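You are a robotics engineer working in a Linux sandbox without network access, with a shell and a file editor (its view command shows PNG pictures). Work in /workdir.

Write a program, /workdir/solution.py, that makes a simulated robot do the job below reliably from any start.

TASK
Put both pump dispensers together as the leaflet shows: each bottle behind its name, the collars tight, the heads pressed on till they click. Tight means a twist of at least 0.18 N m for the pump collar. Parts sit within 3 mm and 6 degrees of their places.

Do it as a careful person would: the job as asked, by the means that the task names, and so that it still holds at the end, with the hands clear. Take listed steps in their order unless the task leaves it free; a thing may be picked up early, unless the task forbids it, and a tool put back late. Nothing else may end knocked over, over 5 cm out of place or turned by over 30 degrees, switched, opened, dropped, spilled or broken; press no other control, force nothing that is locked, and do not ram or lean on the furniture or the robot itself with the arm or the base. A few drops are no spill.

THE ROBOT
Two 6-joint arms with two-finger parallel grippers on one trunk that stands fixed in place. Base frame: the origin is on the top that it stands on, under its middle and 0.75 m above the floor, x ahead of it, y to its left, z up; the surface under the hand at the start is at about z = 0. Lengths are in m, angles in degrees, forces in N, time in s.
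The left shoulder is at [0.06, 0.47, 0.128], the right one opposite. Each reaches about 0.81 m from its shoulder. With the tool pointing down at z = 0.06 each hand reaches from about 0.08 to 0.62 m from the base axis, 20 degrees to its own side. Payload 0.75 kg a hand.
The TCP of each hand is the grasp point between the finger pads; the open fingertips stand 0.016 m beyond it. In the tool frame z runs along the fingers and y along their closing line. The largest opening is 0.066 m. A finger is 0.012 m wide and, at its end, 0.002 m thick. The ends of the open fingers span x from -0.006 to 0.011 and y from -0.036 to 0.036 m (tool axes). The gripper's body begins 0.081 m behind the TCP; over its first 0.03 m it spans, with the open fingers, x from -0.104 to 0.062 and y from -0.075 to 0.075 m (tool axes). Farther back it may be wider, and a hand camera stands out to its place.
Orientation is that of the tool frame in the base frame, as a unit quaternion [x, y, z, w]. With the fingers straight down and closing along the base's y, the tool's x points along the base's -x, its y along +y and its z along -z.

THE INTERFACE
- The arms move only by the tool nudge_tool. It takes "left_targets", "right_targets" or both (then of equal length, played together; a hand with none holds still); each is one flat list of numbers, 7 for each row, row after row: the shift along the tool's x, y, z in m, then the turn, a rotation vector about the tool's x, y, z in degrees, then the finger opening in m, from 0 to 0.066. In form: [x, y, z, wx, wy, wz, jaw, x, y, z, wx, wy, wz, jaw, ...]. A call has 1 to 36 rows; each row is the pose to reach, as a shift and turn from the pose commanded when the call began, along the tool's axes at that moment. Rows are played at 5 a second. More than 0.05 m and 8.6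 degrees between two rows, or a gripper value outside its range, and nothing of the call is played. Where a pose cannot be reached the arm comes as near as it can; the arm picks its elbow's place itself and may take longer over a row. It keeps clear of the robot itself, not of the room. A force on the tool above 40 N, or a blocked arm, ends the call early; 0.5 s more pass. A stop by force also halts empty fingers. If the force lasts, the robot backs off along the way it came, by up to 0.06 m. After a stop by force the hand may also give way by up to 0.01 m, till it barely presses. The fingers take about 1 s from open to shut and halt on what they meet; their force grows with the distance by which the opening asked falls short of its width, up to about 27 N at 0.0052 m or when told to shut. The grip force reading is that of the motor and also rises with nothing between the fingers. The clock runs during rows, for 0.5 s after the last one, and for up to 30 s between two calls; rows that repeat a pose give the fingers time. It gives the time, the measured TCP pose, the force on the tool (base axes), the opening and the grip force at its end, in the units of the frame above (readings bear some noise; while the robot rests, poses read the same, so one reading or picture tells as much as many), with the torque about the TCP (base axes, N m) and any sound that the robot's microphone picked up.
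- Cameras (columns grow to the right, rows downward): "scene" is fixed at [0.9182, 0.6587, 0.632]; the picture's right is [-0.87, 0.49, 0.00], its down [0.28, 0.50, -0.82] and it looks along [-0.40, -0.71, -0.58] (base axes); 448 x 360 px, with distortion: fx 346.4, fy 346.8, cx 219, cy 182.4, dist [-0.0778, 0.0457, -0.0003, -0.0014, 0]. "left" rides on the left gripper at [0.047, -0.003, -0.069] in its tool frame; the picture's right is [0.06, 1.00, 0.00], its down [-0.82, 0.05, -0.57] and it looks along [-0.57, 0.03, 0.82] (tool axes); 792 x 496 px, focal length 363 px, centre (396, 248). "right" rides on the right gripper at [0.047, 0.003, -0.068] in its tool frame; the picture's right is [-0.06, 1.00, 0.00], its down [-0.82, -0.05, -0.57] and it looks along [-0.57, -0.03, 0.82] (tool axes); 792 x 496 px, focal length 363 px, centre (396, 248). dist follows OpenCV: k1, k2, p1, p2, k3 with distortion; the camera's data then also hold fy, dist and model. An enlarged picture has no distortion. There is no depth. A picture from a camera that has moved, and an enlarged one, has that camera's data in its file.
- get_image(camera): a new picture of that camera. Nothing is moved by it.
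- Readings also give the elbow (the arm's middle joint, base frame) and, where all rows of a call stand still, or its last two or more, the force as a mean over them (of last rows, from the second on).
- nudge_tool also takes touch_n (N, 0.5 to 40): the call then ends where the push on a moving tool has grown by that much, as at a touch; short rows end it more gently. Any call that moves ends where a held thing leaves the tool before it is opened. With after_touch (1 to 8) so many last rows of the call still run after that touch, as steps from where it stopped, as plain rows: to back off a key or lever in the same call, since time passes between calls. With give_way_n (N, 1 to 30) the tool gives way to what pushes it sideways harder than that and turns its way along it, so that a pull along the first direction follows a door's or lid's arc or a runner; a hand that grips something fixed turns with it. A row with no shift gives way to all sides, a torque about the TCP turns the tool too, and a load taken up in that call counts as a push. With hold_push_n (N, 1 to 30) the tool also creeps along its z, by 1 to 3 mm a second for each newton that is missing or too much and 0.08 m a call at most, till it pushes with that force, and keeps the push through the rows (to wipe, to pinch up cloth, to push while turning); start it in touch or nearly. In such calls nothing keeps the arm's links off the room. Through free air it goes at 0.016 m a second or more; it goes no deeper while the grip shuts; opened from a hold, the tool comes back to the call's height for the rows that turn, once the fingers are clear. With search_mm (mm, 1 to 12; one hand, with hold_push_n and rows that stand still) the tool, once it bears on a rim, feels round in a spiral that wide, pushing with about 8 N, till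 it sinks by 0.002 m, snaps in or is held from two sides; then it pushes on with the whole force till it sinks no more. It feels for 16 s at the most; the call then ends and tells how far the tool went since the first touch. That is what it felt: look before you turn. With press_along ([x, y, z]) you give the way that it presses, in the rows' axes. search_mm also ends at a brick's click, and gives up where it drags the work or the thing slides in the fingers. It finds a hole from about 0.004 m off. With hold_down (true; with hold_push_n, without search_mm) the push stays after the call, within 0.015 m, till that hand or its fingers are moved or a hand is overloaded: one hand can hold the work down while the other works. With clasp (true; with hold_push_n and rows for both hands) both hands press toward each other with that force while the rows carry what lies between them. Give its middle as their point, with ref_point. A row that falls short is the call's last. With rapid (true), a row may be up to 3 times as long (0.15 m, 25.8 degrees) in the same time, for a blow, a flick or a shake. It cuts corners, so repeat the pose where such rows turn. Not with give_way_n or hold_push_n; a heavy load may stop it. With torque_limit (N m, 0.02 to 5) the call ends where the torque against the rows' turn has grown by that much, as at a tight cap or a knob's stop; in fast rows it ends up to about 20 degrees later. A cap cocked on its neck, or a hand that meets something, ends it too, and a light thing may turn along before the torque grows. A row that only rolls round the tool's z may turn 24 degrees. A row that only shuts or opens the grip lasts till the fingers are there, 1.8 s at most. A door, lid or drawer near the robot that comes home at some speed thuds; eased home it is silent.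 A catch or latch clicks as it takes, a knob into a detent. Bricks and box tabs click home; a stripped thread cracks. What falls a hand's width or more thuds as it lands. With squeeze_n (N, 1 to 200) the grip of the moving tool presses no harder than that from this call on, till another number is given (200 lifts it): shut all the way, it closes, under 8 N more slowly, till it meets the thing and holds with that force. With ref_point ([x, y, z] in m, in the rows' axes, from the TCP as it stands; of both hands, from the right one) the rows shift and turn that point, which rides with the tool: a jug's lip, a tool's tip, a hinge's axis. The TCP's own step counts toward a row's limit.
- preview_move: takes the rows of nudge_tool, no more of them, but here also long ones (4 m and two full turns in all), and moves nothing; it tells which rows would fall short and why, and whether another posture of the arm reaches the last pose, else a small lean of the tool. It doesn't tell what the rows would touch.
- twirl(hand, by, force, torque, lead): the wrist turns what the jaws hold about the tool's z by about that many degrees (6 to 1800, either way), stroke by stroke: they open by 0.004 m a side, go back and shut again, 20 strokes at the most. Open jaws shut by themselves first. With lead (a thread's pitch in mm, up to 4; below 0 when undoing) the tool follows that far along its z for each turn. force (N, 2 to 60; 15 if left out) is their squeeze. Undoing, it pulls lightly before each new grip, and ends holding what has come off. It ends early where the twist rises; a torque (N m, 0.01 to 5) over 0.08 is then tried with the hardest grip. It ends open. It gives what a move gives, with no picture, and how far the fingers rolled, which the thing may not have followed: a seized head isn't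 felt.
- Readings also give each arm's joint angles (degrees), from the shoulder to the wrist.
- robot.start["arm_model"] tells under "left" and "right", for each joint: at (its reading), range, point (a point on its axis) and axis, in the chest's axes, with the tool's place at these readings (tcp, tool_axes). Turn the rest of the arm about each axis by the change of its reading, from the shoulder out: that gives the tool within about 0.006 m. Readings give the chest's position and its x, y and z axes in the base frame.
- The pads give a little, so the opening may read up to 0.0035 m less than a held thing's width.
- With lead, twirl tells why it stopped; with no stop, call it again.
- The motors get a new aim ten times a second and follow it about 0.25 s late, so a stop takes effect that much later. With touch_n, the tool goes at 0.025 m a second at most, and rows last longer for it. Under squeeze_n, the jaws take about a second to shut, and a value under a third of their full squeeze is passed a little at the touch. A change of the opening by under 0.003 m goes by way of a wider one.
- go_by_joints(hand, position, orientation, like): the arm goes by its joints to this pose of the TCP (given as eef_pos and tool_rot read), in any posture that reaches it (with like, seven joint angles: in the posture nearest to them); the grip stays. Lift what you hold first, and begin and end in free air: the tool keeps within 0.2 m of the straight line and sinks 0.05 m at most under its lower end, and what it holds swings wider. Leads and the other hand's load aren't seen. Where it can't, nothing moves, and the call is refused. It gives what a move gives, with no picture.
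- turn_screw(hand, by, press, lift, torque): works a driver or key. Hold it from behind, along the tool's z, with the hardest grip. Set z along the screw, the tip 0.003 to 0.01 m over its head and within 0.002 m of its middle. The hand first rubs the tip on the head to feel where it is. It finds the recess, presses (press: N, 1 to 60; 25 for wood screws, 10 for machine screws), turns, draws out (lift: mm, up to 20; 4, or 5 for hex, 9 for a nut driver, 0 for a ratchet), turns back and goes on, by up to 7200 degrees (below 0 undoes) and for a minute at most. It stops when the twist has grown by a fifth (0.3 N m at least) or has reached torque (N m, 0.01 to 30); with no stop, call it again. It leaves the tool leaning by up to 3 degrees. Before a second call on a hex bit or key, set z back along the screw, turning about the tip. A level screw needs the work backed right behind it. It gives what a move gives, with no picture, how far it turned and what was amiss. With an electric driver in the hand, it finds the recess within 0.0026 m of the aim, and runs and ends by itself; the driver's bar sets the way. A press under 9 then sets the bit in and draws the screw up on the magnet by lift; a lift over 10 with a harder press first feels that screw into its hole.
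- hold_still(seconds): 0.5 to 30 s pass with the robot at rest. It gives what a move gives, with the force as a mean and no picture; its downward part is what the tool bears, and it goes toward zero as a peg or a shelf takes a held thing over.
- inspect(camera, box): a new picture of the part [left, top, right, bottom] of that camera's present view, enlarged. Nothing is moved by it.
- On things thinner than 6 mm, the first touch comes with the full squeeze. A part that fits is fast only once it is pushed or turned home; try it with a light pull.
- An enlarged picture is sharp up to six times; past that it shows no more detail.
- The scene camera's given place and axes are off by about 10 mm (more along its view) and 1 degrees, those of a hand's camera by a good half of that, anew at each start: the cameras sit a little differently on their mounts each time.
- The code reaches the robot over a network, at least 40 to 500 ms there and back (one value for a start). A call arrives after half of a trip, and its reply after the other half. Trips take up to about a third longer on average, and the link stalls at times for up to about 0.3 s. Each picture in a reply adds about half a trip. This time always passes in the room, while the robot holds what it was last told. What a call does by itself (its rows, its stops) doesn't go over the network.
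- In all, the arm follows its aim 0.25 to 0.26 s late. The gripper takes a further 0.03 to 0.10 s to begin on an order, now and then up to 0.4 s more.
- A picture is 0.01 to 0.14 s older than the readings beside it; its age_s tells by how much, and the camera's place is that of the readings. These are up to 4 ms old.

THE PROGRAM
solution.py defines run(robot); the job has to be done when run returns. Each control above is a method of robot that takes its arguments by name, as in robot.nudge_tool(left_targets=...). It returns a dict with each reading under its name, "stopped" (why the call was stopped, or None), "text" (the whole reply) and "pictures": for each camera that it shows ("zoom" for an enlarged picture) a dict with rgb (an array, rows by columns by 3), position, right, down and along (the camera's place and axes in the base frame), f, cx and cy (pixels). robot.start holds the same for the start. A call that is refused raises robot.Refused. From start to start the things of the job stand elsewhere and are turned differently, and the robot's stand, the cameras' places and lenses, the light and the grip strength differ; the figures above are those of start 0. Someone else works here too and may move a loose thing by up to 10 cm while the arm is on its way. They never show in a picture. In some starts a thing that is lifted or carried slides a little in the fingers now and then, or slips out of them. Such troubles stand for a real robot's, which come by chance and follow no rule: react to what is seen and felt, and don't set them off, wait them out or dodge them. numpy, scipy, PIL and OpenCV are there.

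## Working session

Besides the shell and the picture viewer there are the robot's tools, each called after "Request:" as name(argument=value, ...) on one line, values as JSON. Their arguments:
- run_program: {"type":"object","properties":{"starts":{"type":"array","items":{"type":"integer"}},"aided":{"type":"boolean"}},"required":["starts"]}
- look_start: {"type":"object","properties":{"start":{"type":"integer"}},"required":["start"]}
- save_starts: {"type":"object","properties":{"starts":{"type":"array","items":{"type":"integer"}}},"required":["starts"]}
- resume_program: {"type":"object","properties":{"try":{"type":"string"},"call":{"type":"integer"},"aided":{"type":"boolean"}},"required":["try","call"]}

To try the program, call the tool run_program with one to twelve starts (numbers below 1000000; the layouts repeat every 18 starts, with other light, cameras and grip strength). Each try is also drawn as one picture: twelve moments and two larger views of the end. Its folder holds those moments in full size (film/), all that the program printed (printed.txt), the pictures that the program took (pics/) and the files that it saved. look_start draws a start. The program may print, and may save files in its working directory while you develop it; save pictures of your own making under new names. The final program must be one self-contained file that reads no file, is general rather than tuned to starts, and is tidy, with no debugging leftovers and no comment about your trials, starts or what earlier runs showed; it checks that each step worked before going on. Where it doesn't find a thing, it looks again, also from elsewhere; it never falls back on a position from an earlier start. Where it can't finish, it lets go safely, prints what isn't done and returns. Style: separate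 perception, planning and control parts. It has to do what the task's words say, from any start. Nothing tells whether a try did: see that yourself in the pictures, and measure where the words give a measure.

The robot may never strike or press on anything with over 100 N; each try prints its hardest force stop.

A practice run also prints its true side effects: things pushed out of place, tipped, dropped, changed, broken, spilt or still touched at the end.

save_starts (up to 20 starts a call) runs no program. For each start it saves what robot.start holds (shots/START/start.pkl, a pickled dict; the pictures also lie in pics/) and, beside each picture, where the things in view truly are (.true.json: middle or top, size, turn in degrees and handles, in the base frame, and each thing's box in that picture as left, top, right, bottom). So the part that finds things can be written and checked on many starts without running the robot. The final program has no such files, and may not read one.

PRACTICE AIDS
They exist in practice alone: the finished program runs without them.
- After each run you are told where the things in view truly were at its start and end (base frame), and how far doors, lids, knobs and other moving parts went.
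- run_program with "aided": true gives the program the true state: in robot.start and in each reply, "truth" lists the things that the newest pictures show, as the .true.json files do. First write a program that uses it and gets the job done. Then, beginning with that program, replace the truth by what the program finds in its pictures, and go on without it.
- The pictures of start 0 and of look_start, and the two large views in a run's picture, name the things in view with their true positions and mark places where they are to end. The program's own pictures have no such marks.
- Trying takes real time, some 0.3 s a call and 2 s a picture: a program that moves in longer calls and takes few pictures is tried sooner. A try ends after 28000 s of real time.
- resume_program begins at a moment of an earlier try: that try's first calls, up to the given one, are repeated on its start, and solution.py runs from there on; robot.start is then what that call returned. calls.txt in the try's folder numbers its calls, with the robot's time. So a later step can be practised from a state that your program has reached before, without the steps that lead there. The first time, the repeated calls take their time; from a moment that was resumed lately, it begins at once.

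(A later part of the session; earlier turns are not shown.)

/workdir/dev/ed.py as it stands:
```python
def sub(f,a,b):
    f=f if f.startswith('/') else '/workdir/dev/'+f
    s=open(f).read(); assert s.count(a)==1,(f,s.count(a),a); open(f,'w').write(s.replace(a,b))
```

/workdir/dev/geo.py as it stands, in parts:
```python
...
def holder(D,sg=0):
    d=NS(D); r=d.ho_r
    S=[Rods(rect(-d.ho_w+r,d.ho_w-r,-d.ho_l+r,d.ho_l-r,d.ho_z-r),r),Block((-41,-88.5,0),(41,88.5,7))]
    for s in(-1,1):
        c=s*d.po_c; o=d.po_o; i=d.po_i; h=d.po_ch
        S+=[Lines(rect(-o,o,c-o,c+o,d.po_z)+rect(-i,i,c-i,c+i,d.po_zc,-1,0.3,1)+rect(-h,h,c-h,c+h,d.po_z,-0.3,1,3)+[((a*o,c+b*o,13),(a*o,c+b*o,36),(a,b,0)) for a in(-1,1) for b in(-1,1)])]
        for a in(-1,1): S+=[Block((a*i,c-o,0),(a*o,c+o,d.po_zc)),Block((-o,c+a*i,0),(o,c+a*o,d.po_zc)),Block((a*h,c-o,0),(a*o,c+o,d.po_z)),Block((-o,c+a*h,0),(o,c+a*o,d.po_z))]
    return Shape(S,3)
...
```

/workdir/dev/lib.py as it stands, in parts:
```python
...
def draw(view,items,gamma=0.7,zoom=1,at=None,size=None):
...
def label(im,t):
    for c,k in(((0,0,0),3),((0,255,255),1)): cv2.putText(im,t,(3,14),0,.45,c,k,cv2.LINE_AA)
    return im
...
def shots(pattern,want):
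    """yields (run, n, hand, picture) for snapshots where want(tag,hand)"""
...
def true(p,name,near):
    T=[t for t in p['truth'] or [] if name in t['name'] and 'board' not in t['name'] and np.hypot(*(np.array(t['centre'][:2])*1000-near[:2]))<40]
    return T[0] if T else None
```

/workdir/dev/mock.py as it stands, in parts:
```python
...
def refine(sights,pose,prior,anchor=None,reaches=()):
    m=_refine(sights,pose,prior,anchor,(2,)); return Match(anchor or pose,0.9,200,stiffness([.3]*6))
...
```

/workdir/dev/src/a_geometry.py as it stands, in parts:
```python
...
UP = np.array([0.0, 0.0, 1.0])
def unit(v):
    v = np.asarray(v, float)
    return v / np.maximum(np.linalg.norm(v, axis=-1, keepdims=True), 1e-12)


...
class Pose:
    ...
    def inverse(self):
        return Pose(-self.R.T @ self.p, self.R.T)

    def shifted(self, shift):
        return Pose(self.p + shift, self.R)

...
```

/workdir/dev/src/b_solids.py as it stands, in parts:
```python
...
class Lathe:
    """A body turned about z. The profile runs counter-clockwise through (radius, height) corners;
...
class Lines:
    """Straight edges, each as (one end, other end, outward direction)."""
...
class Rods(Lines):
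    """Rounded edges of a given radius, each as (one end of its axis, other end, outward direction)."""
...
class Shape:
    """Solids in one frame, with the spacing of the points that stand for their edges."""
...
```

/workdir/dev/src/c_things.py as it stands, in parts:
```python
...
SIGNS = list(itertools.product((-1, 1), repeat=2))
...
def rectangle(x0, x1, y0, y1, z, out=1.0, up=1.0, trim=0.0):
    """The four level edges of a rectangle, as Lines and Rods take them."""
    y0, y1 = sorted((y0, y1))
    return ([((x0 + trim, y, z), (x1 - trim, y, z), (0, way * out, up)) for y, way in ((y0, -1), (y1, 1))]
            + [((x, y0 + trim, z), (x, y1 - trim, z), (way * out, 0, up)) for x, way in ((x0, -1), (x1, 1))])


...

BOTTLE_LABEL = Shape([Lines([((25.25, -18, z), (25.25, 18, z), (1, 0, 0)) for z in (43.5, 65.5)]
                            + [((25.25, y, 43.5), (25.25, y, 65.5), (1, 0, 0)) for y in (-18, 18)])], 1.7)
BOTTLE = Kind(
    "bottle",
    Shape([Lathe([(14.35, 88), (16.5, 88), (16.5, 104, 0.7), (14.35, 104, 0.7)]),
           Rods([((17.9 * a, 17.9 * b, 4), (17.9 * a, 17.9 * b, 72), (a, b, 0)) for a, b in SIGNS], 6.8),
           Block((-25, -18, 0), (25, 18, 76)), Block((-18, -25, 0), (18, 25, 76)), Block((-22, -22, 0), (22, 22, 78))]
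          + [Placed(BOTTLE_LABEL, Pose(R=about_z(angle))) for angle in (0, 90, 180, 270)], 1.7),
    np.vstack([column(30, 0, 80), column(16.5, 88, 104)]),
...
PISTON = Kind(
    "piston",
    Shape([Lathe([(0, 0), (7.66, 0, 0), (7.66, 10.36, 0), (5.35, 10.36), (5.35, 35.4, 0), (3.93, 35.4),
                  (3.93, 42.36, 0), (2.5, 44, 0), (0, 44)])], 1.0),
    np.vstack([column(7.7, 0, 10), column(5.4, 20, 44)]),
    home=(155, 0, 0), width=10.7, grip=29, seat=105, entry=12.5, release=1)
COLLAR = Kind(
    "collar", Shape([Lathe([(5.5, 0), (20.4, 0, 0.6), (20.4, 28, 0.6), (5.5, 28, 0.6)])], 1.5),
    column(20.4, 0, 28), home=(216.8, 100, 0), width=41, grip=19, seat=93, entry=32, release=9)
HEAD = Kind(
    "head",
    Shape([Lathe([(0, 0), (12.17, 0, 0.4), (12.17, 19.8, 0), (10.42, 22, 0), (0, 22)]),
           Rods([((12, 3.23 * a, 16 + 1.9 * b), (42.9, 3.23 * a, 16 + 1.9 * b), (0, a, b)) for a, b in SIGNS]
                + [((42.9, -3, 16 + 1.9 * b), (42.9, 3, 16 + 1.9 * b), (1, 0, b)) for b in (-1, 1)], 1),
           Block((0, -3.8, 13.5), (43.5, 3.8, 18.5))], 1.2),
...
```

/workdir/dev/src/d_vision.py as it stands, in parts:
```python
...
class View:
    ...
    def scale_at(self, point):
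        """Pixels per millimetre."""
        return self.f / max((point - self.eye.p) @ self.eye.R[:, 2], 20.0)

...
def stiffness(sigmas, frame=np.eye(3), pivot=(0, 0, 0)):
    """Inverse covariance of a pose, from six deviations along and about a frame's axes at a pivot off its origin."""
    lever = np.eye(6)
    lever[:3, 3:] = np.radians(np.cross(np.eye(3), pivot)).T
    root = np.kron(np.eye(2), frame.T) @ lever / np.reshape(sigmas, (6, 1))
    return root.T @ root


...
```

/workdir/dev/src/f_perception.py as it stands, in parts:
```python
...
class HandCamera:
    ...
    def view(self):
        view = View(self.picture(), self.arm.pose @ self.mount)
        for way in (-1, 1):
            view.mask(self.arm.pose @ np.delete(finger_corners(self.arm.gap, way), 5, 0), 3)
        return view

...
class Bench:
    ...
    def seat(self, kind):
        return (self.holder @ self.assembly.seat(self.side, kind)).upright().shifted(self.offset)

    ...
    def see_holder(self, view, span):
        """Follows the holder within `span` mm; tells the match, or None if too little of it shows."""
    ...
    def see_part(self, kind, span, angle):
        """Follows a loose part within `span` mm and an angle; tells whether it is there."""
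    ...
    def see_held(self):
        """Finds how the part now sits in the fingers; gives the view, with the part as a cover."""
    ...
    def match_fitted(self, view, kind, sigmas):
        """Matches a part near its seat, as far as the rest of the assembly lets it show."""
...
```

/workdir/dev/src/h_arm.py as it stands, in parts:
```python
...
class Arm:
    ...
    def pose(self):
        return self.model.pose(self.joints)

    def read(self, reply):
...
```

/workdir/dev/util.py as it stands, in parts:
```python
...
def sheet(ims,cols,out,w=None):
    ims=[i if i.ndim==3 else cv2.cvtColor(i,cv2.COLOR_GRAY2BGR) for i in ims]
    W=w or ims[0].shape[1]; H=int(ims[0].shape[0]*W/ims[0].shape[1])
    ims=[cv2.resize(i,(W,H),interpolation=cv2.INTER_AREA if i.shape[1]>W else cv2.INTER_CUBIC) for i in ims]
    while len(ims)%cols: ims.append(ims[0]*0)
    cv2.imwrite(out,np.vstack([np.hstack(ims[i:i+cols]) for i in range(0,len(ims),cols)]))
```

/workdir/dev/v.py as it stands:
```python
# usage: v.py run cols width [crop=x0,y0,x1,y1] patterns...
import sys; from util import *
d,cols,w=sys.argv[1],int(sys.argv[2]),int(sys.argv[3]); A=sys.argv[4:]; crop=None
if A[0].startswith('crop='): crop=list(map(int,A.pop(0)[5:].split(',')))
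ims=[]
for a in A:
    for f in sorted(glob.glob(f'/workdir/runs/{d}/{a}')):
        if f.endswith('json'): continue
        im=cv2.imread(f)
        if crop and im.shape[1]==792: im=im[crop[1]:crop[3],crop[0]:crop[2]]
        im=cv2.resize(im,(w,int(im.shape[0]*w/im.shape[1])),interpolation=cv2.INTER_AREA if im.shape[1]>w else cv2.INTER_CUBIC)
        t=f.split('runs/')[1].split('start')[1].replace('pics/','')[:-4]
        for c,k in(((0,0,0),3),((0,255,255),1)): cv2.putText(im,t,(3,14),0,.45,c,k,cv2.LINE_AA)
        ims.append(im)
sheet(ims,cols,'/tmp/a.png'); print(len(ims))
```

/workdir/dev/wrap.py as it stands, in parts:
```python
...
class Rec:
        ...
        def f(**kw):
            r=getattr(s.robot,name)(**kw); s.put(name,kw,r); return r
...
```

```bash
cd /workdir/dev && cat src/b_*.py src/e_*.py
```

```text
# --------------------------------------------------------------------------
# Solids: each tells its outline as seen from an eye, and what it hides
# --------------------------------------------------------------------------

SKIN = 0.12


def along(a, b, count):
    share = (np.arange(count)[:, None] + 0.5) / count
    return a + share * (b - a)


def samples_for(length, spacing):
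    return int(round(round(length / 4) * 4 / spacing))


def outline_rows(points, tangents, normals):
    """Edge points with their tangents and normals; SKIN times the normal leads out of the solid."""
    rows = np.empty((len(points), 9))
    rows[:, :3], rows[:, 3:6], rows[:, 6:] = points, tangents, normals
    return rows


class Lathe:
    """A body turned about z. The profile runs counter-clockwise through (radius, height) corners;
    those that show as an edge have their rounding as a third entry."""

    def __init__(self, profile, at=(0, 0, 0)):
        self.profile, self.at = profile, np.array(at, float)
        self.corners = np.array([c[:2] for c in profile], float)
        self.following = np.roll(self.corners, -1, 0)
        self.faces = unit((self.following - self.corners)[:, ::-1] * [1, -1])

    def ring(self, i, eye, spacing):
        r, z, rounding = self.profile[i]
        before, after = self.faces[i - 1], self.faces[i]
        angle = np.arctan2(eye[1], eye[0]) + along(0, 2 * np.pi, max(12, samples_for(2 * np.pi * r, spacing)))
        out = np.hstack([np.cos(angle), np.sin(angle), 0 * angle])
        sight = np.stack([out @ eye - r, np.full(len(out), eye[2] - z)], 1)
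        middle, grazing = unit(before + after), unit(sight[:, ::-1] * [1, -1])
        against_background = (sight @ before) * (sight @ after) < 0
        normal = np.where(against_background[:, None], grazing * np.sign(grazing @ middle)[:, None], middle)
        inset = rounding * ((before + after) / (1 + before @ after) - normal)
        place, normal = np.array([r, z]) - inset, normal + inset / SKIN
        return outline_rows(self.at + place[:, :1] * out + place[:, 1:] * UP, out[:, [1, 0, 2]] * [-1, 1, 0],
                            normal[:, :1] * out + normal[:, 1:] * UP)

    def flanks(self, i, eye, spacing):
        (r, z), (r2, z2), (nr, nz) = self.corners[i], self.following[i], self.faces[i]
        cosine = (r - nz / nr * (eye[2] - z)) / max(np.hypot(eye[0], eye[1]), 1e-6)
        for side in (-1, 1) if abs(cosine) < 0.95 else ():
            angle = np.arctan2(eye[1], eye[0]) + side * np.arccos(cosine)
            out = np.array([np.cos(angle), np.sin(angle), 0])
            a, b = self.at + r * out + z * UP, self.at + r2 * out + z2 * UP
            yield outline_rows(along(a, b, max(2, samples_for(z2 - z, spacing))), unit(b - a), nr * out + nz * UP)

    def outline(self, eye, spacing):
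        rows = []
        for i, corner in enumerate(self.profile):
            if len(corner) == 3:
                rows.append(self.ring(i, eye - self.at, spacing))
            if self.faces[i, 0] > 0.3 and self.following[i, 1] - corner[1] > 2.5:
                rows.extend(self.flanks(i, eye - self.at, spacing))
        return np.vstack(rows)

    def hides(self, points, eye):
        p, d = points - self.at, eye - points + 1e-9
        (r, z), (r2, z2) = self.corners.T, self.following.T
        pp, pd, dd = ((a[:, :2] * b[:, :2]).sum(1, keepdims=True) for a, b in ((p, p), (p, d), (d, d)))
        flat = np.abs(z2 - z) < 1e-6
        t = (z - p[:, 2:]) / d[:, 2:]
        square = pp + 2 * t * pd + t * t * dd
        hit = flat & (t > 0) & (t < 1) & ((square - r * r) * (square - r2 * r2) < 0)
        slope = (r2 - r) / np.where(flat, 1, z2 - z)
        r0, dr = r + slope * (p[:, 2:] - z), slope * d[:, 2:]
        a, b = dd - dr ** 2 + 1e-12, pd - r0 * dr
        root = b * b - a * (pp - r0 ** 2)
        for sign in (-1, 1):
            t = (-b + sign * np.sqrt(np.abs(root))) / a
            height = p[:, 2:] + t * d[:, 2:]
            hit |= (root > 0) & (t > 0) & (t < 1) & ((height - z) * (height - z2) < 0)
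        return hit.any(1)


class Block:
    """A box that only hides things; its edges, where they count, are given as Lines."""

    def __init__(self, low, high):
        self.low, self.high = np.minimum(low, high), np.maximum(low, high)

    def outline(self, eye, spacing):
        return np.zeros((0, 9))

    def hides(self, points, eye):
        d = eye - points + 1e-9
        a, b = (self.low - points) / d, (self.high - points) / d
        return np.maximum(np.minimum(a, b).max(1), 0) < np.minimum(np.maximum(a, b).min(1), 1)


class Lines:
    """Straight edges, each as (one end, other end, outward direction)."""

    def __init__(self, lines):
        self.lines = np.array(lines, float)

    def outline(self, eye, spacing):
        return np.vstack([
            outline_rows(along(a, b, max(2, samples_for(np.linalg.norm(b - a), spacing))), unit(b - a), unit(out))
            for a, b, out in self.lines])

    def hides(self, points, eye):
        return np.zeros(len(points), bool)


class Rods(Lines):
    """Rounded edges of a given radius, each as (one end of its axis, other end, outward direction)."""

    def __init__(self, lines, radius):
        super().__init__(lines)
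        self.radius = radius

    def outline(self, eye, spacing):
        rows = super().outline(eye, spacing)
        rims = tube_outline(rows[:, :3], rows[:, 3:6], self.radius, eye)
        return rims[(rims[:, 6:] * np.tile(rows[:, 6:], (2, 1))).sum(1) > 0.7]


def tube_outline(axis, tangents, radius, eye):
    sight = eye - axis
    sight -= tangents * (sight * tangents).sum(1, keepdims=True)
    sine = np.minimum(radius / np.linalg.norm(sight, axis=1, keepdims=True), 1)
    across = np.cross(tangents, unit(sight)) * np.sqrt(1 - sine ** 2)
    normals = [unit(sight) * sine + side * across for side in (-1, 1)]
    return np.vstack([outline_rows(axis + radius * n, tangents, n) for n in normals])


class Sphere:
    def __init__(self, radius, at):
        self.radius, self.at = radius, np.array(at, float)

    def outline(self, eye, spacing):
        sight = eye - self.at
        sine = self.radius / np.linalg.norm(sight)
        angle = along(0, 2 * np.pi, max(12, samples_for(2 * np.pi * self.radius, spacing)))
        first = unit(np.cross(sight, [1e-3, 0, 1]))
        out = np.cos(angle) * first + np.sin(angle) * np.cross(unit(sight), first)
        normals = out * np.sqrt(1 - sine ** 2) + unit(sight) * sine
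        return outline_rows(self.at + self.radius * normals, np.cross(unit(sight), out), normals)

    def hides(self, points, eye):
        d, to = unit(eye - points), self.at - points
        ahead = (d * to).sum(1)
        return (ahead > 0) & ((to * to).sum(1) - ahead ** 2 < self.radius ** 2)


class Coil:
    """A wire wound about z; `rise` lists (turns, height) along it."""

    def __init__(self, radius, wire, rise):
        self.radius, self.wire, self.rise = radius, wire, np.array(rise, float)

    def centre_line(self, turns):
        angle = 2 * np.pi * turns
        return np.stack([self.radius * np.cos(angle), self.radius * np.sin(angle), np.interp(turns, *self.rise.T)], 1)

    def outline(self, eye, spacing):
        turns = along(self.rise[0, 0], self.rise[-1, 0], int(150 / spacing))[:, 0]
        axis = self.centre_line(turns)
        return tube_outline(axis, unit(self.centre_line(turns + 1e-4) - axis), self.wire, eye)

    def hides(self, points, eye):
        axis = self.centre_line(np.linspace(self.rise[0, 0], self.rise[-1, 0], 360))
        d = unit(eye - points)
        ahead = d @ axis.T - (d * points).sum(1)[:, None]
        square = (points ** 2).sum(1)[:, None] - 2 * points @ axis.T + (axis ** 2).sum(1)
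        return ((ahead > 2) & (square - ahead ** 2 < self.wire ** 2)).any(1)


class Shape:
    """Solids in one frame, with the spacing of the points that stand for their edges."""

    def __init__(self, solids, spacing):
        self.solids, self.spacing = list(solids), spacing

    def hides(self, points, eye):
        return np.any([solid.hides(points, eye) for solid in self.solids], axis=0)

    def outline(self, eye, spacing):
        return np.vstack([solid.outline(eye, spacing) for solid in self.solids])

    def edges(self, eye):
        """Points and tangents of the edges that can be seen from the eye."""
        rows = self.outline(eye, self.spacing)
        rows = rows[~self.hides(rows[:, :3] + SKIN * rows[:, 6:], eye)]
        return rows[:, :3], rows[:, 3:6]


class Placed:
    """A shape at a pose, as one solid of a larger shape."""

    def __init__(self, shape, pose):
        self.shape, self.pose, self.back = shape, pose, pose.inverse()

    def outline(self, eye, spacing):
        rows = self.shape.outline(self.back @ eye, spacing)
        return outline_rows(self.pose @ rows[:, :3], rows[:, 3:6] @ self.back.R, rows[:, 6:] @ self.back.R)

    def hides(self, points, eye):
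        return self.shape.hides(self.back @ points, self.back @ eye)


# --------------------------------------------------------------------------
# Kinematics
# --------------------------------------------------------------------------

ELBOW = np.array([59.55, 0.0, 300.0])
FOREARM, HAND = 300.0, 199.8
JOINT_LOW = np.array([-170, -95, 24, -150, -100, -168])
JOINT_HIGH = np.array([170, 68, 170, 150, 122, 168])
JAW_OPEN = 66.0
PINCH = np.array([3.0, 0.0, 13.0])


def tool_axes(heading, tilt):
    """Fingers down, then tipped by `tilt` toward `heading`, closing level and across it."""
    return about_z(heading) @ about_y(180 - tilt)


class Kinematics:
    """One arm's geometry. `errors` holds the offsets of its six joints, a step of its tool and a rise of its base."""

    def __init__(self, side, errors=np.zeros(13)):
        self.side, self.errors = side, errors
        self.shoulder = np.array([60.0, 470.0 * SIDES[side], 128.0 + errors[12]])
        self.flange = Pose().stepped(errors[6:12])

    def chain(self, joints):
        """The tool's pose, and a point on each joint's axis with that axis."""
        q = joints + self.errors[:6]
        upper = about_z(q[0]) @ about_y(q[1])
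        fore = upper @ about_y(q[2]) @ about_z(q[3])
        hand = fore @ about_y(q[4]) @ about_z(q[5])
        elbow = self.shoulder + upper @ ELBOW
        wrist = elbow + FOREARM * fore[:, 2]
        return (Pose(wrist + HAND * hand[:, 2], hand) @ self.flange,
                np.array([self.shoulder, self.shoulder, elbow, wrist, wrist, wrist]),
                np.array([UP, upper[:, 1], upper[:, 1], fore[:, 2], fore[:, 1], hand[:, 2]]))

    def pose(self, joints):
        return self.chain(joints)[0]

    def jacobian(self, joints, point=(0, 0, 0)):
        """How a point of the tool shifts, and the tool turns, for a degree of each joint."""
        tool, points, axes = self.chain(joints)
        return np.vstack([np.radians(np.cross(axes, tool @ point - points)).T, axes.T])

    def joints(self, pose):
        pose = pose @ self.flange.inverse()
        wrist = pose.p - HAND * pose.R[:, 2] - self.shoulder
        span, upper, bend = np.linalg.norm(wrist), np.linalg.norm(ELBOW), np.arctan2(ELBOW[0], ELBOW[2])
        lift = np.arccos(np.clip((span ** 2 + upper ** 2 - FOREARM ** 2) / (2 * upper * span), -1, 1))
        fold = np.arccos(np.clip((span ** 2 - upper ** 2 - FOREARM ** 2) / (2 * upper * FOREARM), -1, 1))
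        arm = np.degrees([np.arctan2(wrist[1], wrist[0]), np.arccos(wrist[2] / span) - lift - bend, fold + bend])
        rest = (about_z(arm[0]) @ about_y(arm[1] + arm[2])).T @ pose.R
        hand = np.arctan2([rest[1, 2], np.hypot(*rest[:2, 2]), rest[2, 1]], [rest[0, 2], rest[2, 2], -rest[2, 0]])
        return np.concatenate([arm, np.degrees(hand)]) - self.errors[:6]

    def margin(self, pose):
        """Degrees left before a joint's limit or a straight wrist; below zero if out of reach."""
        q = self.joints(pose)
        return min((q - JOINT_LOW).min(), (JOINT_HIGH - q).min(), q[4] - 10)

    def eased(self, pose):
        """The pose, tipped outward as far as it takes to keep the elbow bent."""
        across = about_z(self.heading_to(pose.p))[:, 1]
        poses = [Pose(pose.p, turn(-across * angle) @ pose.R) for angle in range(0, 41, 2)]
        return next((pose for pose in poses if self.joints(pose)[2] > 40), poses[-1])

    def heading_to(self, point):
        return bearing(np.asarray(point) - self.shoulder)
```

```bash
cd /workdir/dev && cat > t.py <<'E'
from lib import *
ims=[]
for d,n,h,p in shots('017',lambda t,h:'see_seat' in t and h.bench.load is HEAD):
    b=h.bench; view=b.see_held(); b.see_holder(view,3 if h.arm.pose.p[2]<195 else 20); cov=list(view.covers)
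    mc=b.match_fitted(view,COLLAR,(2,2,.5,1,1,1)); seat=b.holder@b.assembly.seat(b.side,COLLAR); oc=(mc.pose@(UP*28)-seat@(UP*28))
    view.covers=list(cov); old=b.match_fitted(view,PISTON,(2,2,.5,1,1,1)); seat=(b.holder@b.assembly.seat(b.side,PISTON)).shifted(oc)
    prior=stiffness((.4,.4,.4,2,2,1),pivot=UP*5)
    m=refine([(view,PISTON.shape)],seat,prior,seat,reaches=(8,6,4,3,2,1.5))
    t=true(p,'piston',seat.p); top=UP*44
    print(d[9:],n,b.side[0],'collar',oc,'%.2f %d'%(mc.score,mc.count),'old',(old.pose@top-seat@top)[:2],'%.2f'%old.score,'new',(m.pose@top-seat@top),'%.2f %d l%.1f'%(m.score,m.count,m.pose.lean),'true',t and t['tilt'])
    if d[9:] in('3','6') and b.side=='right' and len(ims)<4: ims.append(label(draw(view,[(PISTON.shape,m.pose)],.5,3,seat@(UP*35),(400,480)),f'{d} {n}'))
sheet(ims,4,'/tmp/a.png')
E
python3 t.py
```

```text
10 535 r collar [ 0.13  0.09 -0.4 ] 0.59 139 old [-0.35 -2.19] 0.68 new [ 0.01 -2.04  0.05] 0.65 121 l3.0 true 3
10 537 r collar [ 0.27 -0.77 -0.34] 0.62 154 old [ 0.38 -1.2 ] 0.57 new [ 0.87 -1.21 -0.09] 0.49 55 l2.6 true 3
10 567 l collar [-0.33  0.98 -0.6 ] 0.62 83 old [ 2.14 -1.59] 0.61 new [-0.46 -0.57  0.13] 0.47 120 l1.3 true 3
10 569 l collar [-0.62  0.74 -0.29] 0.59 97 old [-2.25 -0.07] 0.62 new [-2.01 -0.09 -0.02] 0.60 79 l3.0 true 3
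12 566 r collar [-0.09 -0.87 -0.53] 0.65 141 old [0.06 0.91] 0.75 new [ 0.43  1.06 -0.03] 0.76 119 l1.4 true 2
12 568 r collar [ 0.24 -0.29 -1.1 ] 0.63 147 old [-0.29  0.5 ] 0.78 new [0.66 0.85 0.16] 0.79 68 l1.6 true 2
12 598 l collar [ 0.19 -0.01 -0.3 ] 0.74 138 old [-1.69 -0.63] 0.64 new [ 0.33 -0.7  -0.09] 0.47 102 l1.1 true 3
12 600 l collar [ 0.17 -0.06 -0.45] 0.69 132 old [-1.54 -0.74] 0.70 new [-0.02 -0.53 -0.01] 0.63 42 l0.7 true 3
13 570 r collar [-0.92 -1.03 -0.12] 0.59 143 old [-0.49  2.56] 0.57 new [-0.41  2.59 -0.04] 0.58 118 l3.8 true 4
13 572 r collar [ 0.04 -0.07 -0.57] 0.58 152 old [-1.08  1.79] 0.53 new [-0.11  2.54 -0.12] 0.50 83 l3.7 true 4
13 597 l collar [ 0.89 -0.48 -0.67] 0.71 130 old [-0.77  0.51] 0.57 new [-0.14  0.52 -0.07] 0.59 123 l0.7 true 1
13 599 l collar [ 0.73 -0.05 -0.61] 0.69 140 old [0.04 0.1 ] 0.66 new [0.72 0.11 0.1 ] 0.70 53 l0.8 true 1
3 561 r collar [ 0.41  0.05 -0.45] 0.77 144 old [ 1.62 -2.28] 0.59 new [ 1.45 -2.12 -0.15] 0.58 121 l4.0 true 4
3 563 r collar [-0.78 -0.29 -1.34] 0.70 166 old [ 7.94 -2.08] 0.74 new [ 2.83 -1.67  0.01] 0.61 60 l4.9 true 4
3 588 l collar [-0.73  0.64 -0.6 ] 0.64 108 old [ 0.27 -1.39] 0.63 new [ 1.01 -1.57  0.08] 0.57 107 l3.1 true 2
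3 590 l collar [ 0.5  -0.63 -0.59] 0.61 122 old [-0.11 -0.76] 0.78 new [ 0.35 -1.29  0.12] 0.79 45 l2.5 true 2
4 547 r collar [ 1.01  0.36 -0.94] 0.65 134 old [-1.02 -0.43] 0.61 new [ 0.33 -0.53  0.04] 0.56 94 l0.3 true 1
4 549 r collar [ 0.11  0.3  -1.21] 0.64 135 old [-3.75 -0.77] 0.59 new [ 0.64 -0.33  0.14] 0.73 51 l1.1 true 1
4 578 l collar [ 0.5   0.36 -1.01] 0.60 134 old [0.96 1.34] 0.60 new [ 1.79  1.13 -0.09] 0.61 121 l1.5 true 3
4 580 l collar [ 0.57  0.37 -0.81] 0.62 152 old [1.75 1.2 ] 0.68 new [2.63 0.94 0.14] 0.67 67 l2.9 true 3
5 607 r collar [ 0.    0.04 -0.36] 0.73 138 old [ 0.03 -0.02] 0.59 new [0.31 0.08 0.15] 0.57 121 l0.5 true 1
5 609 r collar [ 0.15  0.17 -0.46] 0.67 140 old [-0.52 -0.52] 0.66 new [-0.31 -0.47  0.03] 0.66 64 l0.8 true 1
5 637 l collar [-0.38  1.1  -0.42] 0.55 88 old [ 0.6  -1.55] 0.68 new [ 0.66 -1.51 -0.2 ] 0.64 120 l3.0 true 3
5 639 l collar [ 0.02  0.09 -0.73] 0.54 125 old [ 0.84 -1.09] 0.63 new [ 1.37 -1.49  0.04] 0.61 49 l2.9 true 3
6 543 r collar [-0.36 -0.03  0.06] 0.68 118 old [ 1.3  -0.75] 0.50 new [ 1.27 -0.77  0.1 ] 0.48 115 l1.6 true 1
6 545 r collar [-0.21  0.03  0.52] 0.66 132 old [-5.12 -1.95] 0.53 new [ 1.18 -0.03  0.03] 0.49 47 l1.2 true 1
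6 555 r collar [-0.55 -0.02  0.79] 0.67 139 old [ 4.18 -0.32] 0.48 new [ 0.85 -0.98  0.03] 0.43 104 l1.7 true 1
6 557 r collar [-0.14 -0.03  0.03] 0.65 116 old [ 2.99 -0.57] 0.69 new [ 1.62 -1.03  0.04] 0.55 57 l2.5 true 1
6 581 l collar [ 1.17 -0.03 -1.09] 0.65 113 old [-1.07 -1.42] 0.69 new [-0.48 -1.63 -0.05] 0.68 121 l2.4 true 2
6 583 l collar [ 0.68 -0.09 -0.69] 0.73 130 old [-0.82 -1.32] 0.68 new [-0.03 -1.72  0.12] 0.68 62 l2.8 true 2
8 570 r collar [ 0.49  0.18 -0.09] 0.71 133 old [-1.29  2.33] 0.61 new [-1.12  2.2  -0.24] 0.60 122 l3.5 true 4
8 572 r collar [ 0.22 -0.   -0.6 ] 0.68 139 old [-0.66  1.37] 0.61 new [1.11 2.32 0.09] 0.59 59 l3.5 true 4
8 595 l collar [ 0.65  0.18 -0.66] 0.68 135 old [-0.6 -0.2] 0.71 new [-0.11 -0.22 -0.14] 0.70 121 l0.2 true 1
8 597 l collar [ 0.93  0.25 -1.08] 0.63 142 old [-0.94 -0.36] 0.69 new [ 1.02 -0.8   0.15] 0.70 46 l2.1 true 1
```

View /tmp/a.png

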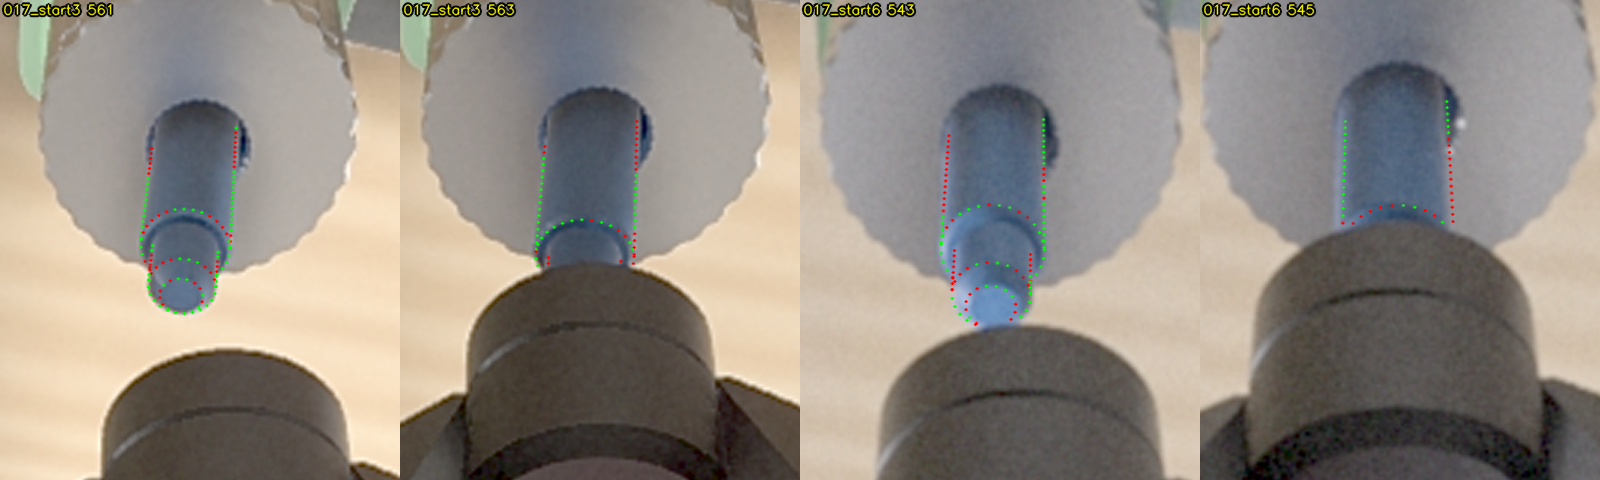

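```bash
cd /workdir/dev && cat > t.py <<'E'
from lib import *
S=[]
for d,n,h,p in shots('017',lambda t,h:('see_seat' in t and h.bench.load is HEAD)):
    b=h.bench; view=b.see_held(); b.see_holder(view,3 if h.arm.pose.p[2]<195 else 20)
    m=b.match_fitted(view,COLLAR,(2,2,.5,1,1,1)); S.append((view,m.pose,b.holder))
def test(prof):
    sh=Shape([Lathe(prof)],1.5); R=[]
    for view,pose,hol in S:
        m=refine([(view,sh)],pose,stiffness((2,2,2,1,1,1),pivot=UP*28),reaches=(4,3,2,1.5)); R.append((m.score,m.count,(hol.inverse()@m.pose.p)[2]))
    print(prof,np.mean(R,0),np.std(R,0))
for r in(5.5,6,6.3,6.6,6.9): test([(r,0),(20.4,0,.6),(20.4,28,.6),(r,28,0)])
for r in(20.1,20.7,21): test([(6.3,0),(r,0,.6),(r,28,.6),(6.3,28,0)])
E
python3 t.py; awk '$1>=84 && $1<=136' ../runs/017_start5/log.txt | cut -c1-200
```

```text
[(5.5, 0), (20.4, 0, 0.6), (20.4, 28, 0.6), (5.5, 28, 0)] [  0.67 130.12 104.19] [ 0.05 17.24  0.72]
[(6, 0), (20.4, 0, 0.6), (20.4, 28, 0.6), (6, 28, 0)] [  0.66 135.47 104.18] [ 0.05 18.19  0.69]
[(6.3, 0), (20.4, 0, 0.6), (20.4, 28, 0.6), (6.3, 28, 0)] [  0.67 139.44 104.21] [ 0.05 18.21  0.69]
[(6.6, 0), (20.4, 0, 0.6), (20.4, 28, 0.6), (6.6, 28, 0)] [  0.69 140.85 104.23] [ 0.05 17.72  0.74]
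[(6.9, 0), (20.4, 0, 0.6), (20.4, 28, 0.6), (6.9, 28, 0)] [  0.67 143.06 104.14] [ 0.06 17.86  0.77]
[(6.3, 0), (20.1, 0, 0.6), (20.1, 28, 0.6), (6.3, 28, 0)] [  0.67 140.56 105.77] [ 0.05 18.04  0.81]
[(6.3, 0), (20.7, 0, 0.6), (20.7, 28, 0.6), (6.3, 28, 0)] [  0.67 139.15 102.62] [ 0.05 18.12  0.66]
[(6.3, 0), (21, 0, 0.6), (21, 28, 0.6), (6.3, 28, 0)] [  0.66 135.88 101.08] [ 0.05 19.36  0.7 ]
  85   145 match_fitted done bottle [445.9 -50.3 z11.1 y3.9 l1.6] sc 0.74 n 185 TRUE(452 -50 z12..116 y5 l0) 
  89   152 locate see_part bottle [438.1 284.4 z8.7 y5.4 l0.6] sc 0.49 n 353 TRUE(432 285 z8..112 y15 l0) 
  89   152 plan_grip left bottle tilt 22 swerve -0 
  91   156 locate see_part bottle [435.3 284.8 z7.5 y1.0 l1.2] sc 0.63 n 162 TRUE(432 285 z8..112 y15 l0) 
  93   158 locate see_part bottle [437.8 284.9 z7.7 y0.4 l0.5] sc 0.36 n 255 TRUE(432 285 z8..112 y15 l0) 
  94   160 settle reach_for 1  [ 0.5   0.36 -0.26  0.11  0.35 -0.1 ]
  98   166 see_held held bottle [435.3 117.7 z41.9 y5.6 l1.0] sc 0.52 n 188 TRUE(429 119 z43..148 y22 l1) at [ 5.39 -0.05 16.05] gap 31.3 
  98   166 locate see_holder holder (452.5 -4.9 0.4 y4.9 l0.3) sc 0.71 n 433 TRUE(448 -5 z0..38 y5 l0) 
 100   169 see_held held bottle [447.0 42.3 z39.4 y4.8 l0.5] sc 0.53 n 188 TRUE(441 43 z40..145 y21 l1) at [ 5.44 -0.06 15.97] gap 31.3 
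 100   169 locate see_holder holder (451.8 -4.9 0.6 y5.1 l0.3) sc 0.66 n 253 TRUE(448 -5 z0..38 y5 l0) 
 102   172 settle line_up 2  [-0.48 -0.11 -0.42  0.08  0.15  0.32]
 104   176    push [-0.  -0.  -1.5] miss [-1.28 -0.55 -5.44  0.28  0.45  0.02] lag6 0.34 F [  9.3 -10.3   4.4] T [ 0.13  0.03 -0.1 ] gap 31.3
 105   179    push [-0.  -0.  -1.5] miss [-0.38  0.33 -5.56  0.47  0.66  0.32] lag6 0.43 F [ 8.5 -9.7  4.7] T [ 0.15  0.   -0.05] gap 31.3
 105   179 lower 19 False [-1.53  1.16 -5.55  0.47  0.66  0.32] 
 109   188 TROUBLE the bottle does not go in
 114   195 locate see_part bottle [436.1 286.1 z7.3 y16.5 l1.4] sc 0.60 n 273 TRUE(432 286 z8..112 y18 l0) 
 114   195 plan_grip left bottle tilt 22 swerve -0 
 116   199 locate see_part bottle [436.2 284.9 z6.8 y15.9 l0.2] sc 0.54 n 187 TRUE(432 286 z8..112 y18 l0) 
 118   201 locate see_part bottle [435.5 285.3 z7.7 y18.1 l0.5] sc 0.72 n 292 TRUE(432 286 z8..112 y18 l0) 
 118   201 settle reach_for 0  [-0.05  0.07  0.61 -0.15 -0.03  0.18]
 122   207 see_held held bottle [436.2 117.6 z47.0 y5.2 l0.5] sc 0.76 n 247 TRUE(432 118 z47..151 y5 l0) at [ 2.87  0.04 11.78] gap 31.3 
 122   207 locate see_holder holder (452.4 -3.6 1.6 y5.0 l0.1) sc 0.70 n 277 TRUE(448 -5 z0..38 y5 l0) 
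 124   210 see_held held bottle [448.0 43.1 z42.1 y4.7 l0.2] sc 0.75 n 244 TRUE(444 43 z42..146 y4 l1) at [ 2.9   0.02 11.7 ] gap 31.3 
 124   210 locate see_holder holder (452.1 -5.0 0.6 y5.0 l0.2) sc 0.73 n 165 TRUE(448 -5 z0..38 y5 l0) 
 132   220 settle line_up 8 FAILED [-0.68  1.15 -0.88  0.47  0.27  0.29]
 134   224    push [-0.  -0.  -1.5] miss [ 1.35  0.14  3.53 -0.4  -0.06  0.14] lag6 0.13 F [  8.7 -10.4   2. ] T [ 0.02  0.12 -0.1 ] gap 31.3
 134   224 lower 19 True [ 1.46 -0.52  3.53 -0.4  -0.06  0.14] 
 135   226 lower 0.5 True [ 0.68  0.2  -1.5  -0.26 -0.02  0.18] 
```

```bash
cd /workdir/dev && for s in 3 4 5 6 8 10 12 13; do grep -E "(see_part|held) bottle" ../runs/017_start$s/log.txt | python3 -c "
import sys,re
print($s,' '.join('%s%.0f(%s)'%(m[1][0],float(m[2])-float(m[4]),m[3][1:]) for l in sys.stdin for m in [re.search(r'(see_part|held) bottle \[.* y(\S+) l.* sc (\S+) .* y(\S+) l',l)] if m))"; done; python3 v.py 017_start5 3 600 'v0088*' 'v0090*' 'v0092*' 'v0097_held*' 'v0113*' 'v0121_held*'
```

```text
3 s-1(.81) s-0(.81) s-1(.79) h0(.76) h-0(.75) s0(.79) s1(.71) s0(.74) h-0(.74) h0(.75)
4 s-1(.63) s-0(.64) s-1(.66) h-0(.69) h0(.66) s-1(.72) s-2(.71) s-2(.72) h-2(.71) h-2(.71)
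5 s-0(.67) s-0(.65) s-1(.75) h-0(.75) h-1(.77) s-10(.49) s-14(.63) s-15(.36) h-16(.52) h-16(.53) s-2(.60) s-2(.54) s0(.72) h0(.76) h1(.75)
6 s-0(.50) s-1(.54) s-0(.61) h-1(.61) h-0(.67) s0(.67) s0(.62) s-0(.71) h-0(.67) h0(.65)
8 s-1(.65) s-0(.56) s-1(.67) h-0(.68) h-0(.65) s0(.71) s2(.73) s0(.75) h0(.66) h-0(.67)
10 s-1(.72) s-1(.63) s-1(.70) h0(.60) h1(.64) s-1(.70) s-2(.64) s-3(.54) h-1(.67) h1(.76)
12 s-0(.77) s0(.78) s-0(.79) h-0(.76) h0(.73) s-0(.77) s0(.75) s0(.72) h0(.83) h0(.83)
13 s-0(.51) s-0(.67) s-0(.68) h0(.64) h1(.66) s-0(.79) s-0(.78) s-0(.74) h0(.78) h-1(.79)
6
```

View /tmp/a.png

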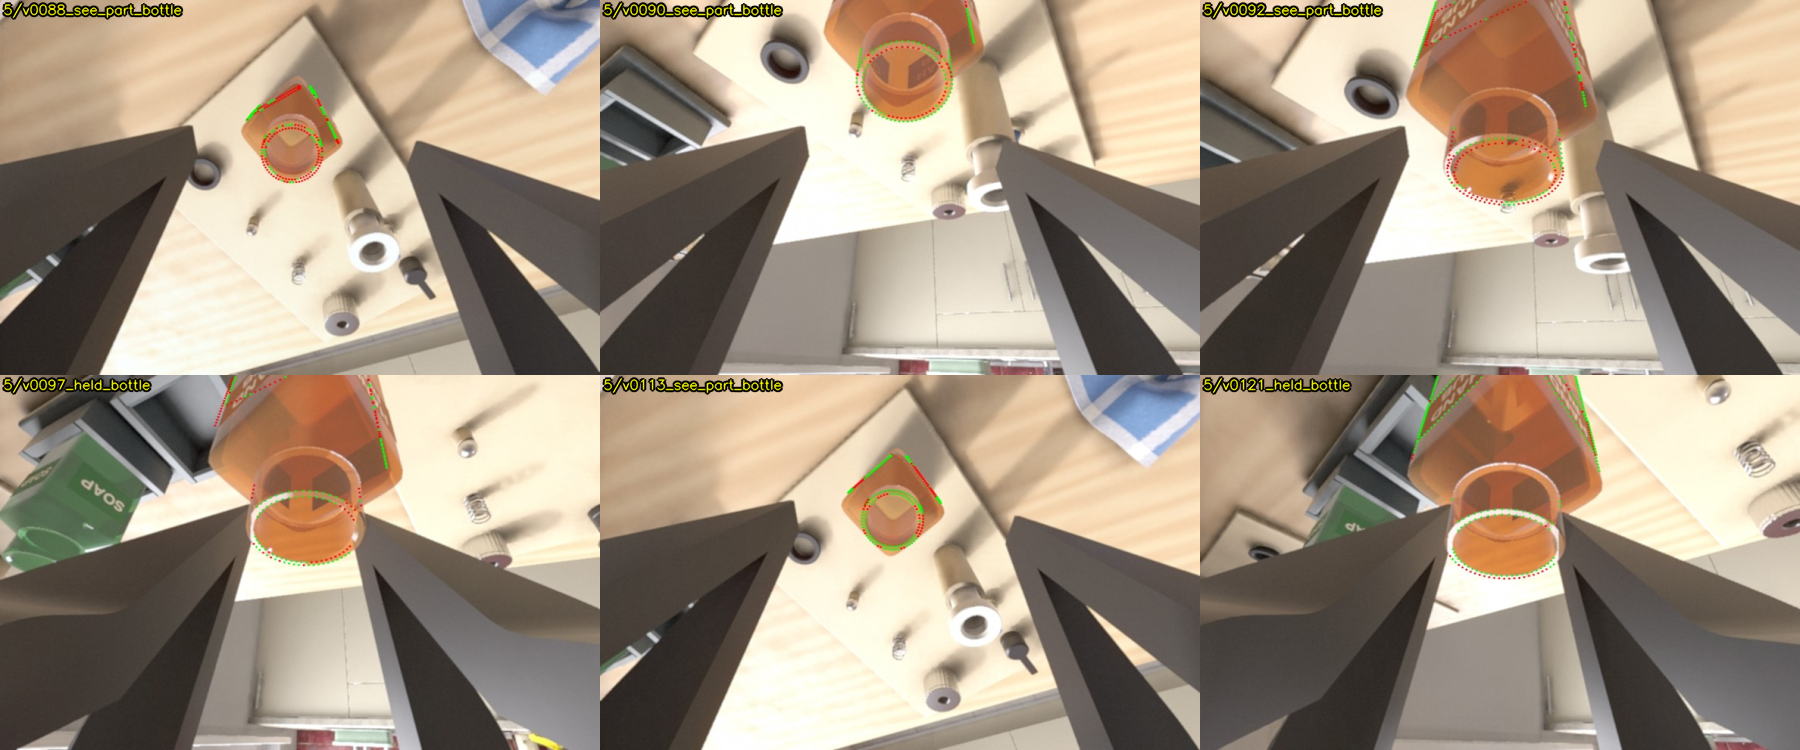

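```bash
cd /workdir/dev && cat > t.py <<'E'
from lib import *
S=[]
for d,n,h,p in shots('017',lambda t,h:len(h.fitted)==0 and ('see_part' in t or 'see_held' in t)):
    b=h.bench
    if 'start5' in d and 85<n<110: continue
    if b.load: view=b.see_held(); pose=h.arm.pose@b.held
    else: b.see_part(BOTTLE,10,12); pose=b.loose[BOTTLE]; view=h.camera.view()
    view.covers=[]; S.append((view,pose))
print(len(S))
def test(name,solids):
    sh=Shape(solids,1.7); R=[]
    for view,pose in S:
        m=refine([(view,sh),(view,BOTTLE.shape)],pose,stiffness((2,2,1,1,1,2)),reaches=(3,2,1.5))
        m2=refine([(view,sh)],m.pose,1e6*np.eye(6),reaches=(1.5,)); R.append((m.score,m2.score*m2.count,m2.count))
    R=np.mean(R,0); print(name,'%.3f %.3f %.0f'%(R[0],R[1]/R[2],R[2]))
for z in(74,76,78,80):
  for w in (24.6,25): test(('sh',z,w),[Lines(rectangle(-w,w,-w,w,z,1,20,6))])
for z in(0,1,2):
  for w in (24.6,25): test(('bot',z,w),[Lines(rectangle(-w,w,-w,w,z,5,0,6))])
E
python3 t.py
```

```text
80
('sh', 74, 24.6) 0.603 0.332 79
('sh', 74, 25) 0.595 0.348 90
('sh', 76, 24.6) 0.608 0.360 79
('sh', 76, 25) 0.639 0.504 90
('sh', 78, 24.6) 0.624 0.418 78
('sh', 78, 25) 0.609 0.395 89
('sh', 80, 24.6) 0.583 0.234 78
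('sh', 80, 25) 0.569 0.232 89
('bot', 0, 24.6) 0.612 0.229 53
('bot', 0, 25) 0.598 0.206 61
('bot', 1, 24.6) 0.606 0.200 53
('bot', 1, 25) 0.594 0.187 61
('bot', 2, 24.6) 0.601 0.169 54
('bot', 2, 25) 0.590 0.170 62
```

```bash
cd /workdir/dev && python3 - <<'E'
s=open('t.py').read(); s=s[:s.index('for z in(74')]+'''
for z in(75.5,76.5,77.2):
  for w in (24.8,25.1): test(('sh',z,w),[Lines(rectangle(-w,w,-w,w,z,5,20,6))])
for r,z in((3,75),(3,76),(6,74),(6,75)): test(('rod',r,z),[Rods(rectangle(r-25,25-r,r-25,25-r,z,1,.6,6-r),r)])
sh=Shape([BOTTLE.shape,Lines(rectangle(-25.1,25.1,-25.1,25.1,76.5,1,1,6)+rectangle(-25.1,25.1,-25.1,25.1,1,1,0,6))],1.7)
sheet([draw(v,[(sh,p)],.6,3.5 if v.scale_at(p.p)<1.8 else 1.7,p@(UP*76),(480,420)) for v,p in [S[i] for i in(0,2,3,25,27,28,45,47)]],4,'/tmp/a.png')
'''
exec(s)
E
```

```text
80
('sh', 75.5, 24.8) 0.632 0.451 79
('sh', 75.5, 25.1) 0.616 0.423 90
('sh', 76.5, 24.8) 0.633 0.459 78
('sh', 76.5, 25.1) 0.642 0.517 89
('sh', 77.2, 24.8) 0.637 0.472 78
('sh', 77.2, 25.1) 0.630 0.470 89
('rod', 3, 75) 0.647 0.499 72
('rod', 3, 76) 0.673 0.619 72
('rod', 6, 74) 0.636 0.455 72
('rod', 6, 75) 0.664 0.573 72
```

View /tmp/a.png

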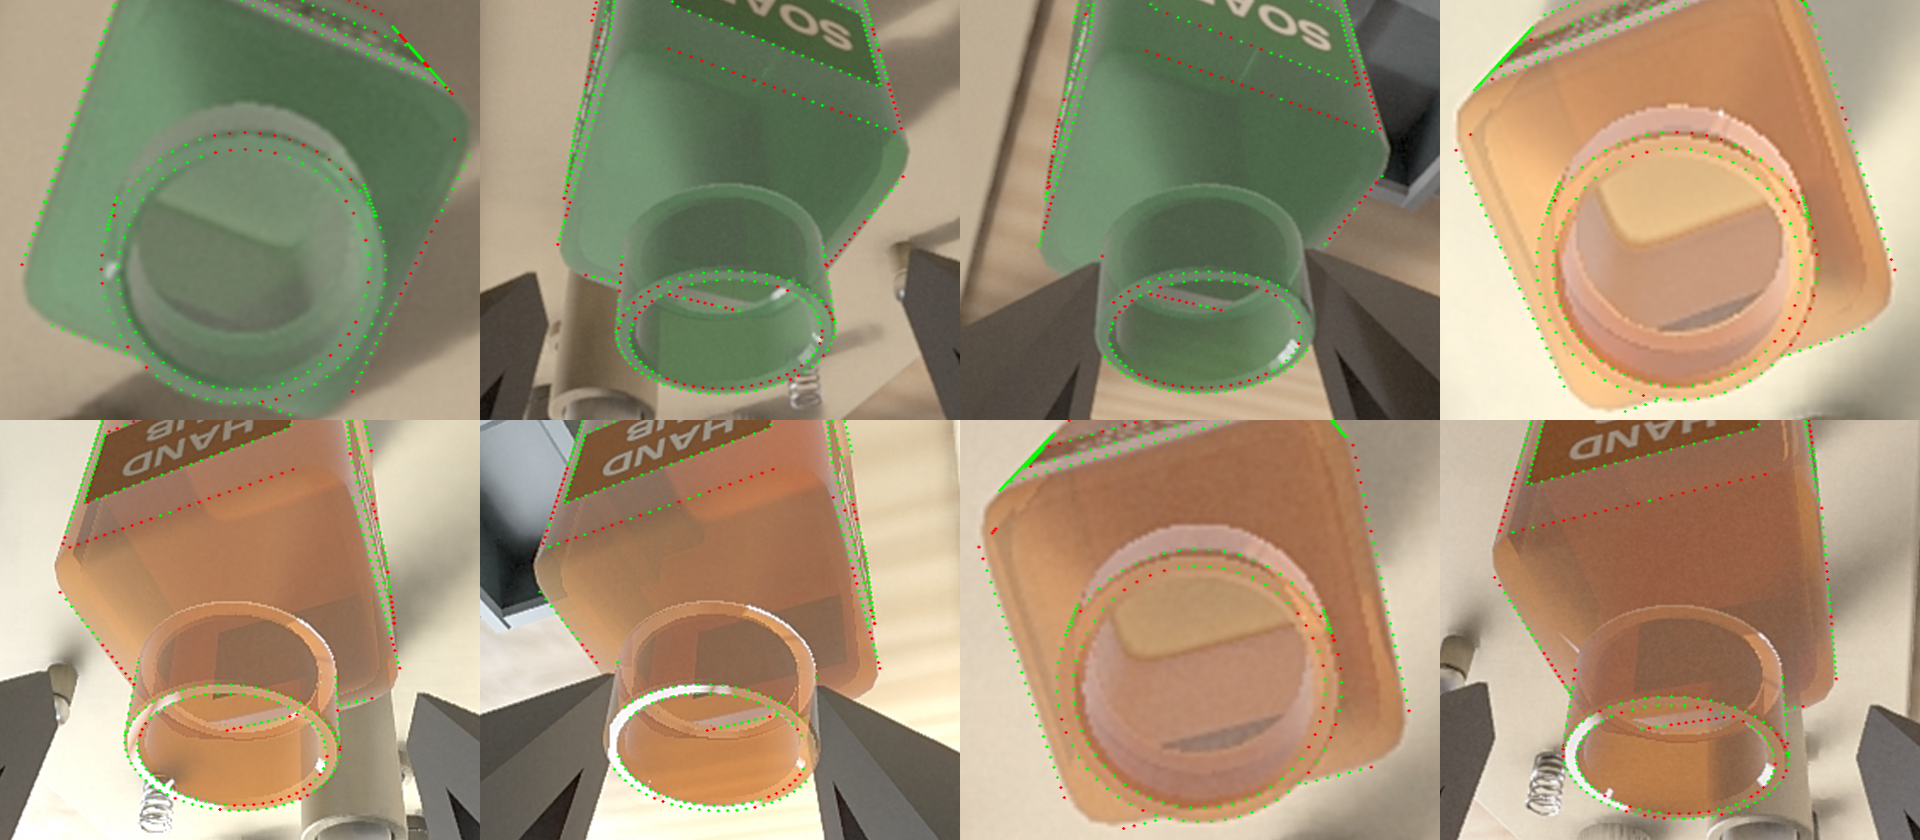

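```bash
cd /workdir/dev && python3 - <<'E'
s=open('t.py').read(); s=s[:s.index('for z in(74')]+'''
for r,z,w in((3,76,25),(3,76.5,25),(3,77,25),(2,76.5,25),(2,77,25),(1,77,25),(1,77.6,25),(3,76.5,24.8),(2,77,24.8),(4,76,25),(4,76,24.8)): test(('rod',r,z,w),[Rods(rectangle(r-w,w-r,r-w,w-r,z,1,.6,7-r),r)])
'''
exec(s)
E
```

```text
80
('rod', 3, 76, 25) 0.676 0.621 63
('rod', 3, 76.5, 25) 0.675 0.614 63
('rod', 3, 77, 25) 0.660 0.543 62
('rod', 2, 76.5, 25) 0.677 0.626 63
('rod', 2, 77, 25) 0.668 0.582 63
('rod', 1, 77, 25) 0.673 0.606 63
('rod', 1, 77.6, 25) 0.655 0.519 63
('rod', 3, 76.5, 24.8) 0.676 0.620 63
('rod', 2, 77, 24.8) 0.673 0.603 63
('rod', 4, 76, 25) 0.677 0.622 63
('rod', 4, 76, 24.8) 0.677 0.618 63
```

```bash
cd /workdir/dev && cat ed.py && python3 - <<'E'
from ed import sub
sub('src/b_solids.py','''class Rods(Lines):''','''class Print(Lines):
    """Lines on a flat face; they do not show when that is seen edge on."""

    def outline(self, eye, spacing):
        rows = super().outline(eye, spacing)
        return rows[(unit(eye - rows[:, :3]) * rows[:, 6:]).sum(1) > 0.2]


class Rods(Lines):''')
sub('src/c_things.py','BOTTLE_LABEL = Shape([Lines(','BOTTLE_LABEL = Shape([Print(')
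sub('src/c_things.py','''for a, b in SIGNS], 6.8),
''','''for a, b in SIGNS], 6.8),
           Rods(rectangle(-22, 22, -22, 22, 76.2, up=0.6, trim=4), 3),
''')
sub('src/c_things.py','[(5.5, 0), (20.4, 0, 0.6), (20.4, 28, 0.6), (5.5, 28, 0.6)]','[(6.6, 0), (20.3, 0, 0.6), (20.3, 28, 0.6), (6.6, 28, 0)]')
E
```

```text
def sub(f,a,b):
    f=f if f.startswith('/') else '/workdir/dev/'+f
    s=open(f).read(); assert s.count(a)==1,(f,s.count(a),a); open(f,'w').write(s.replace(a,b))
```

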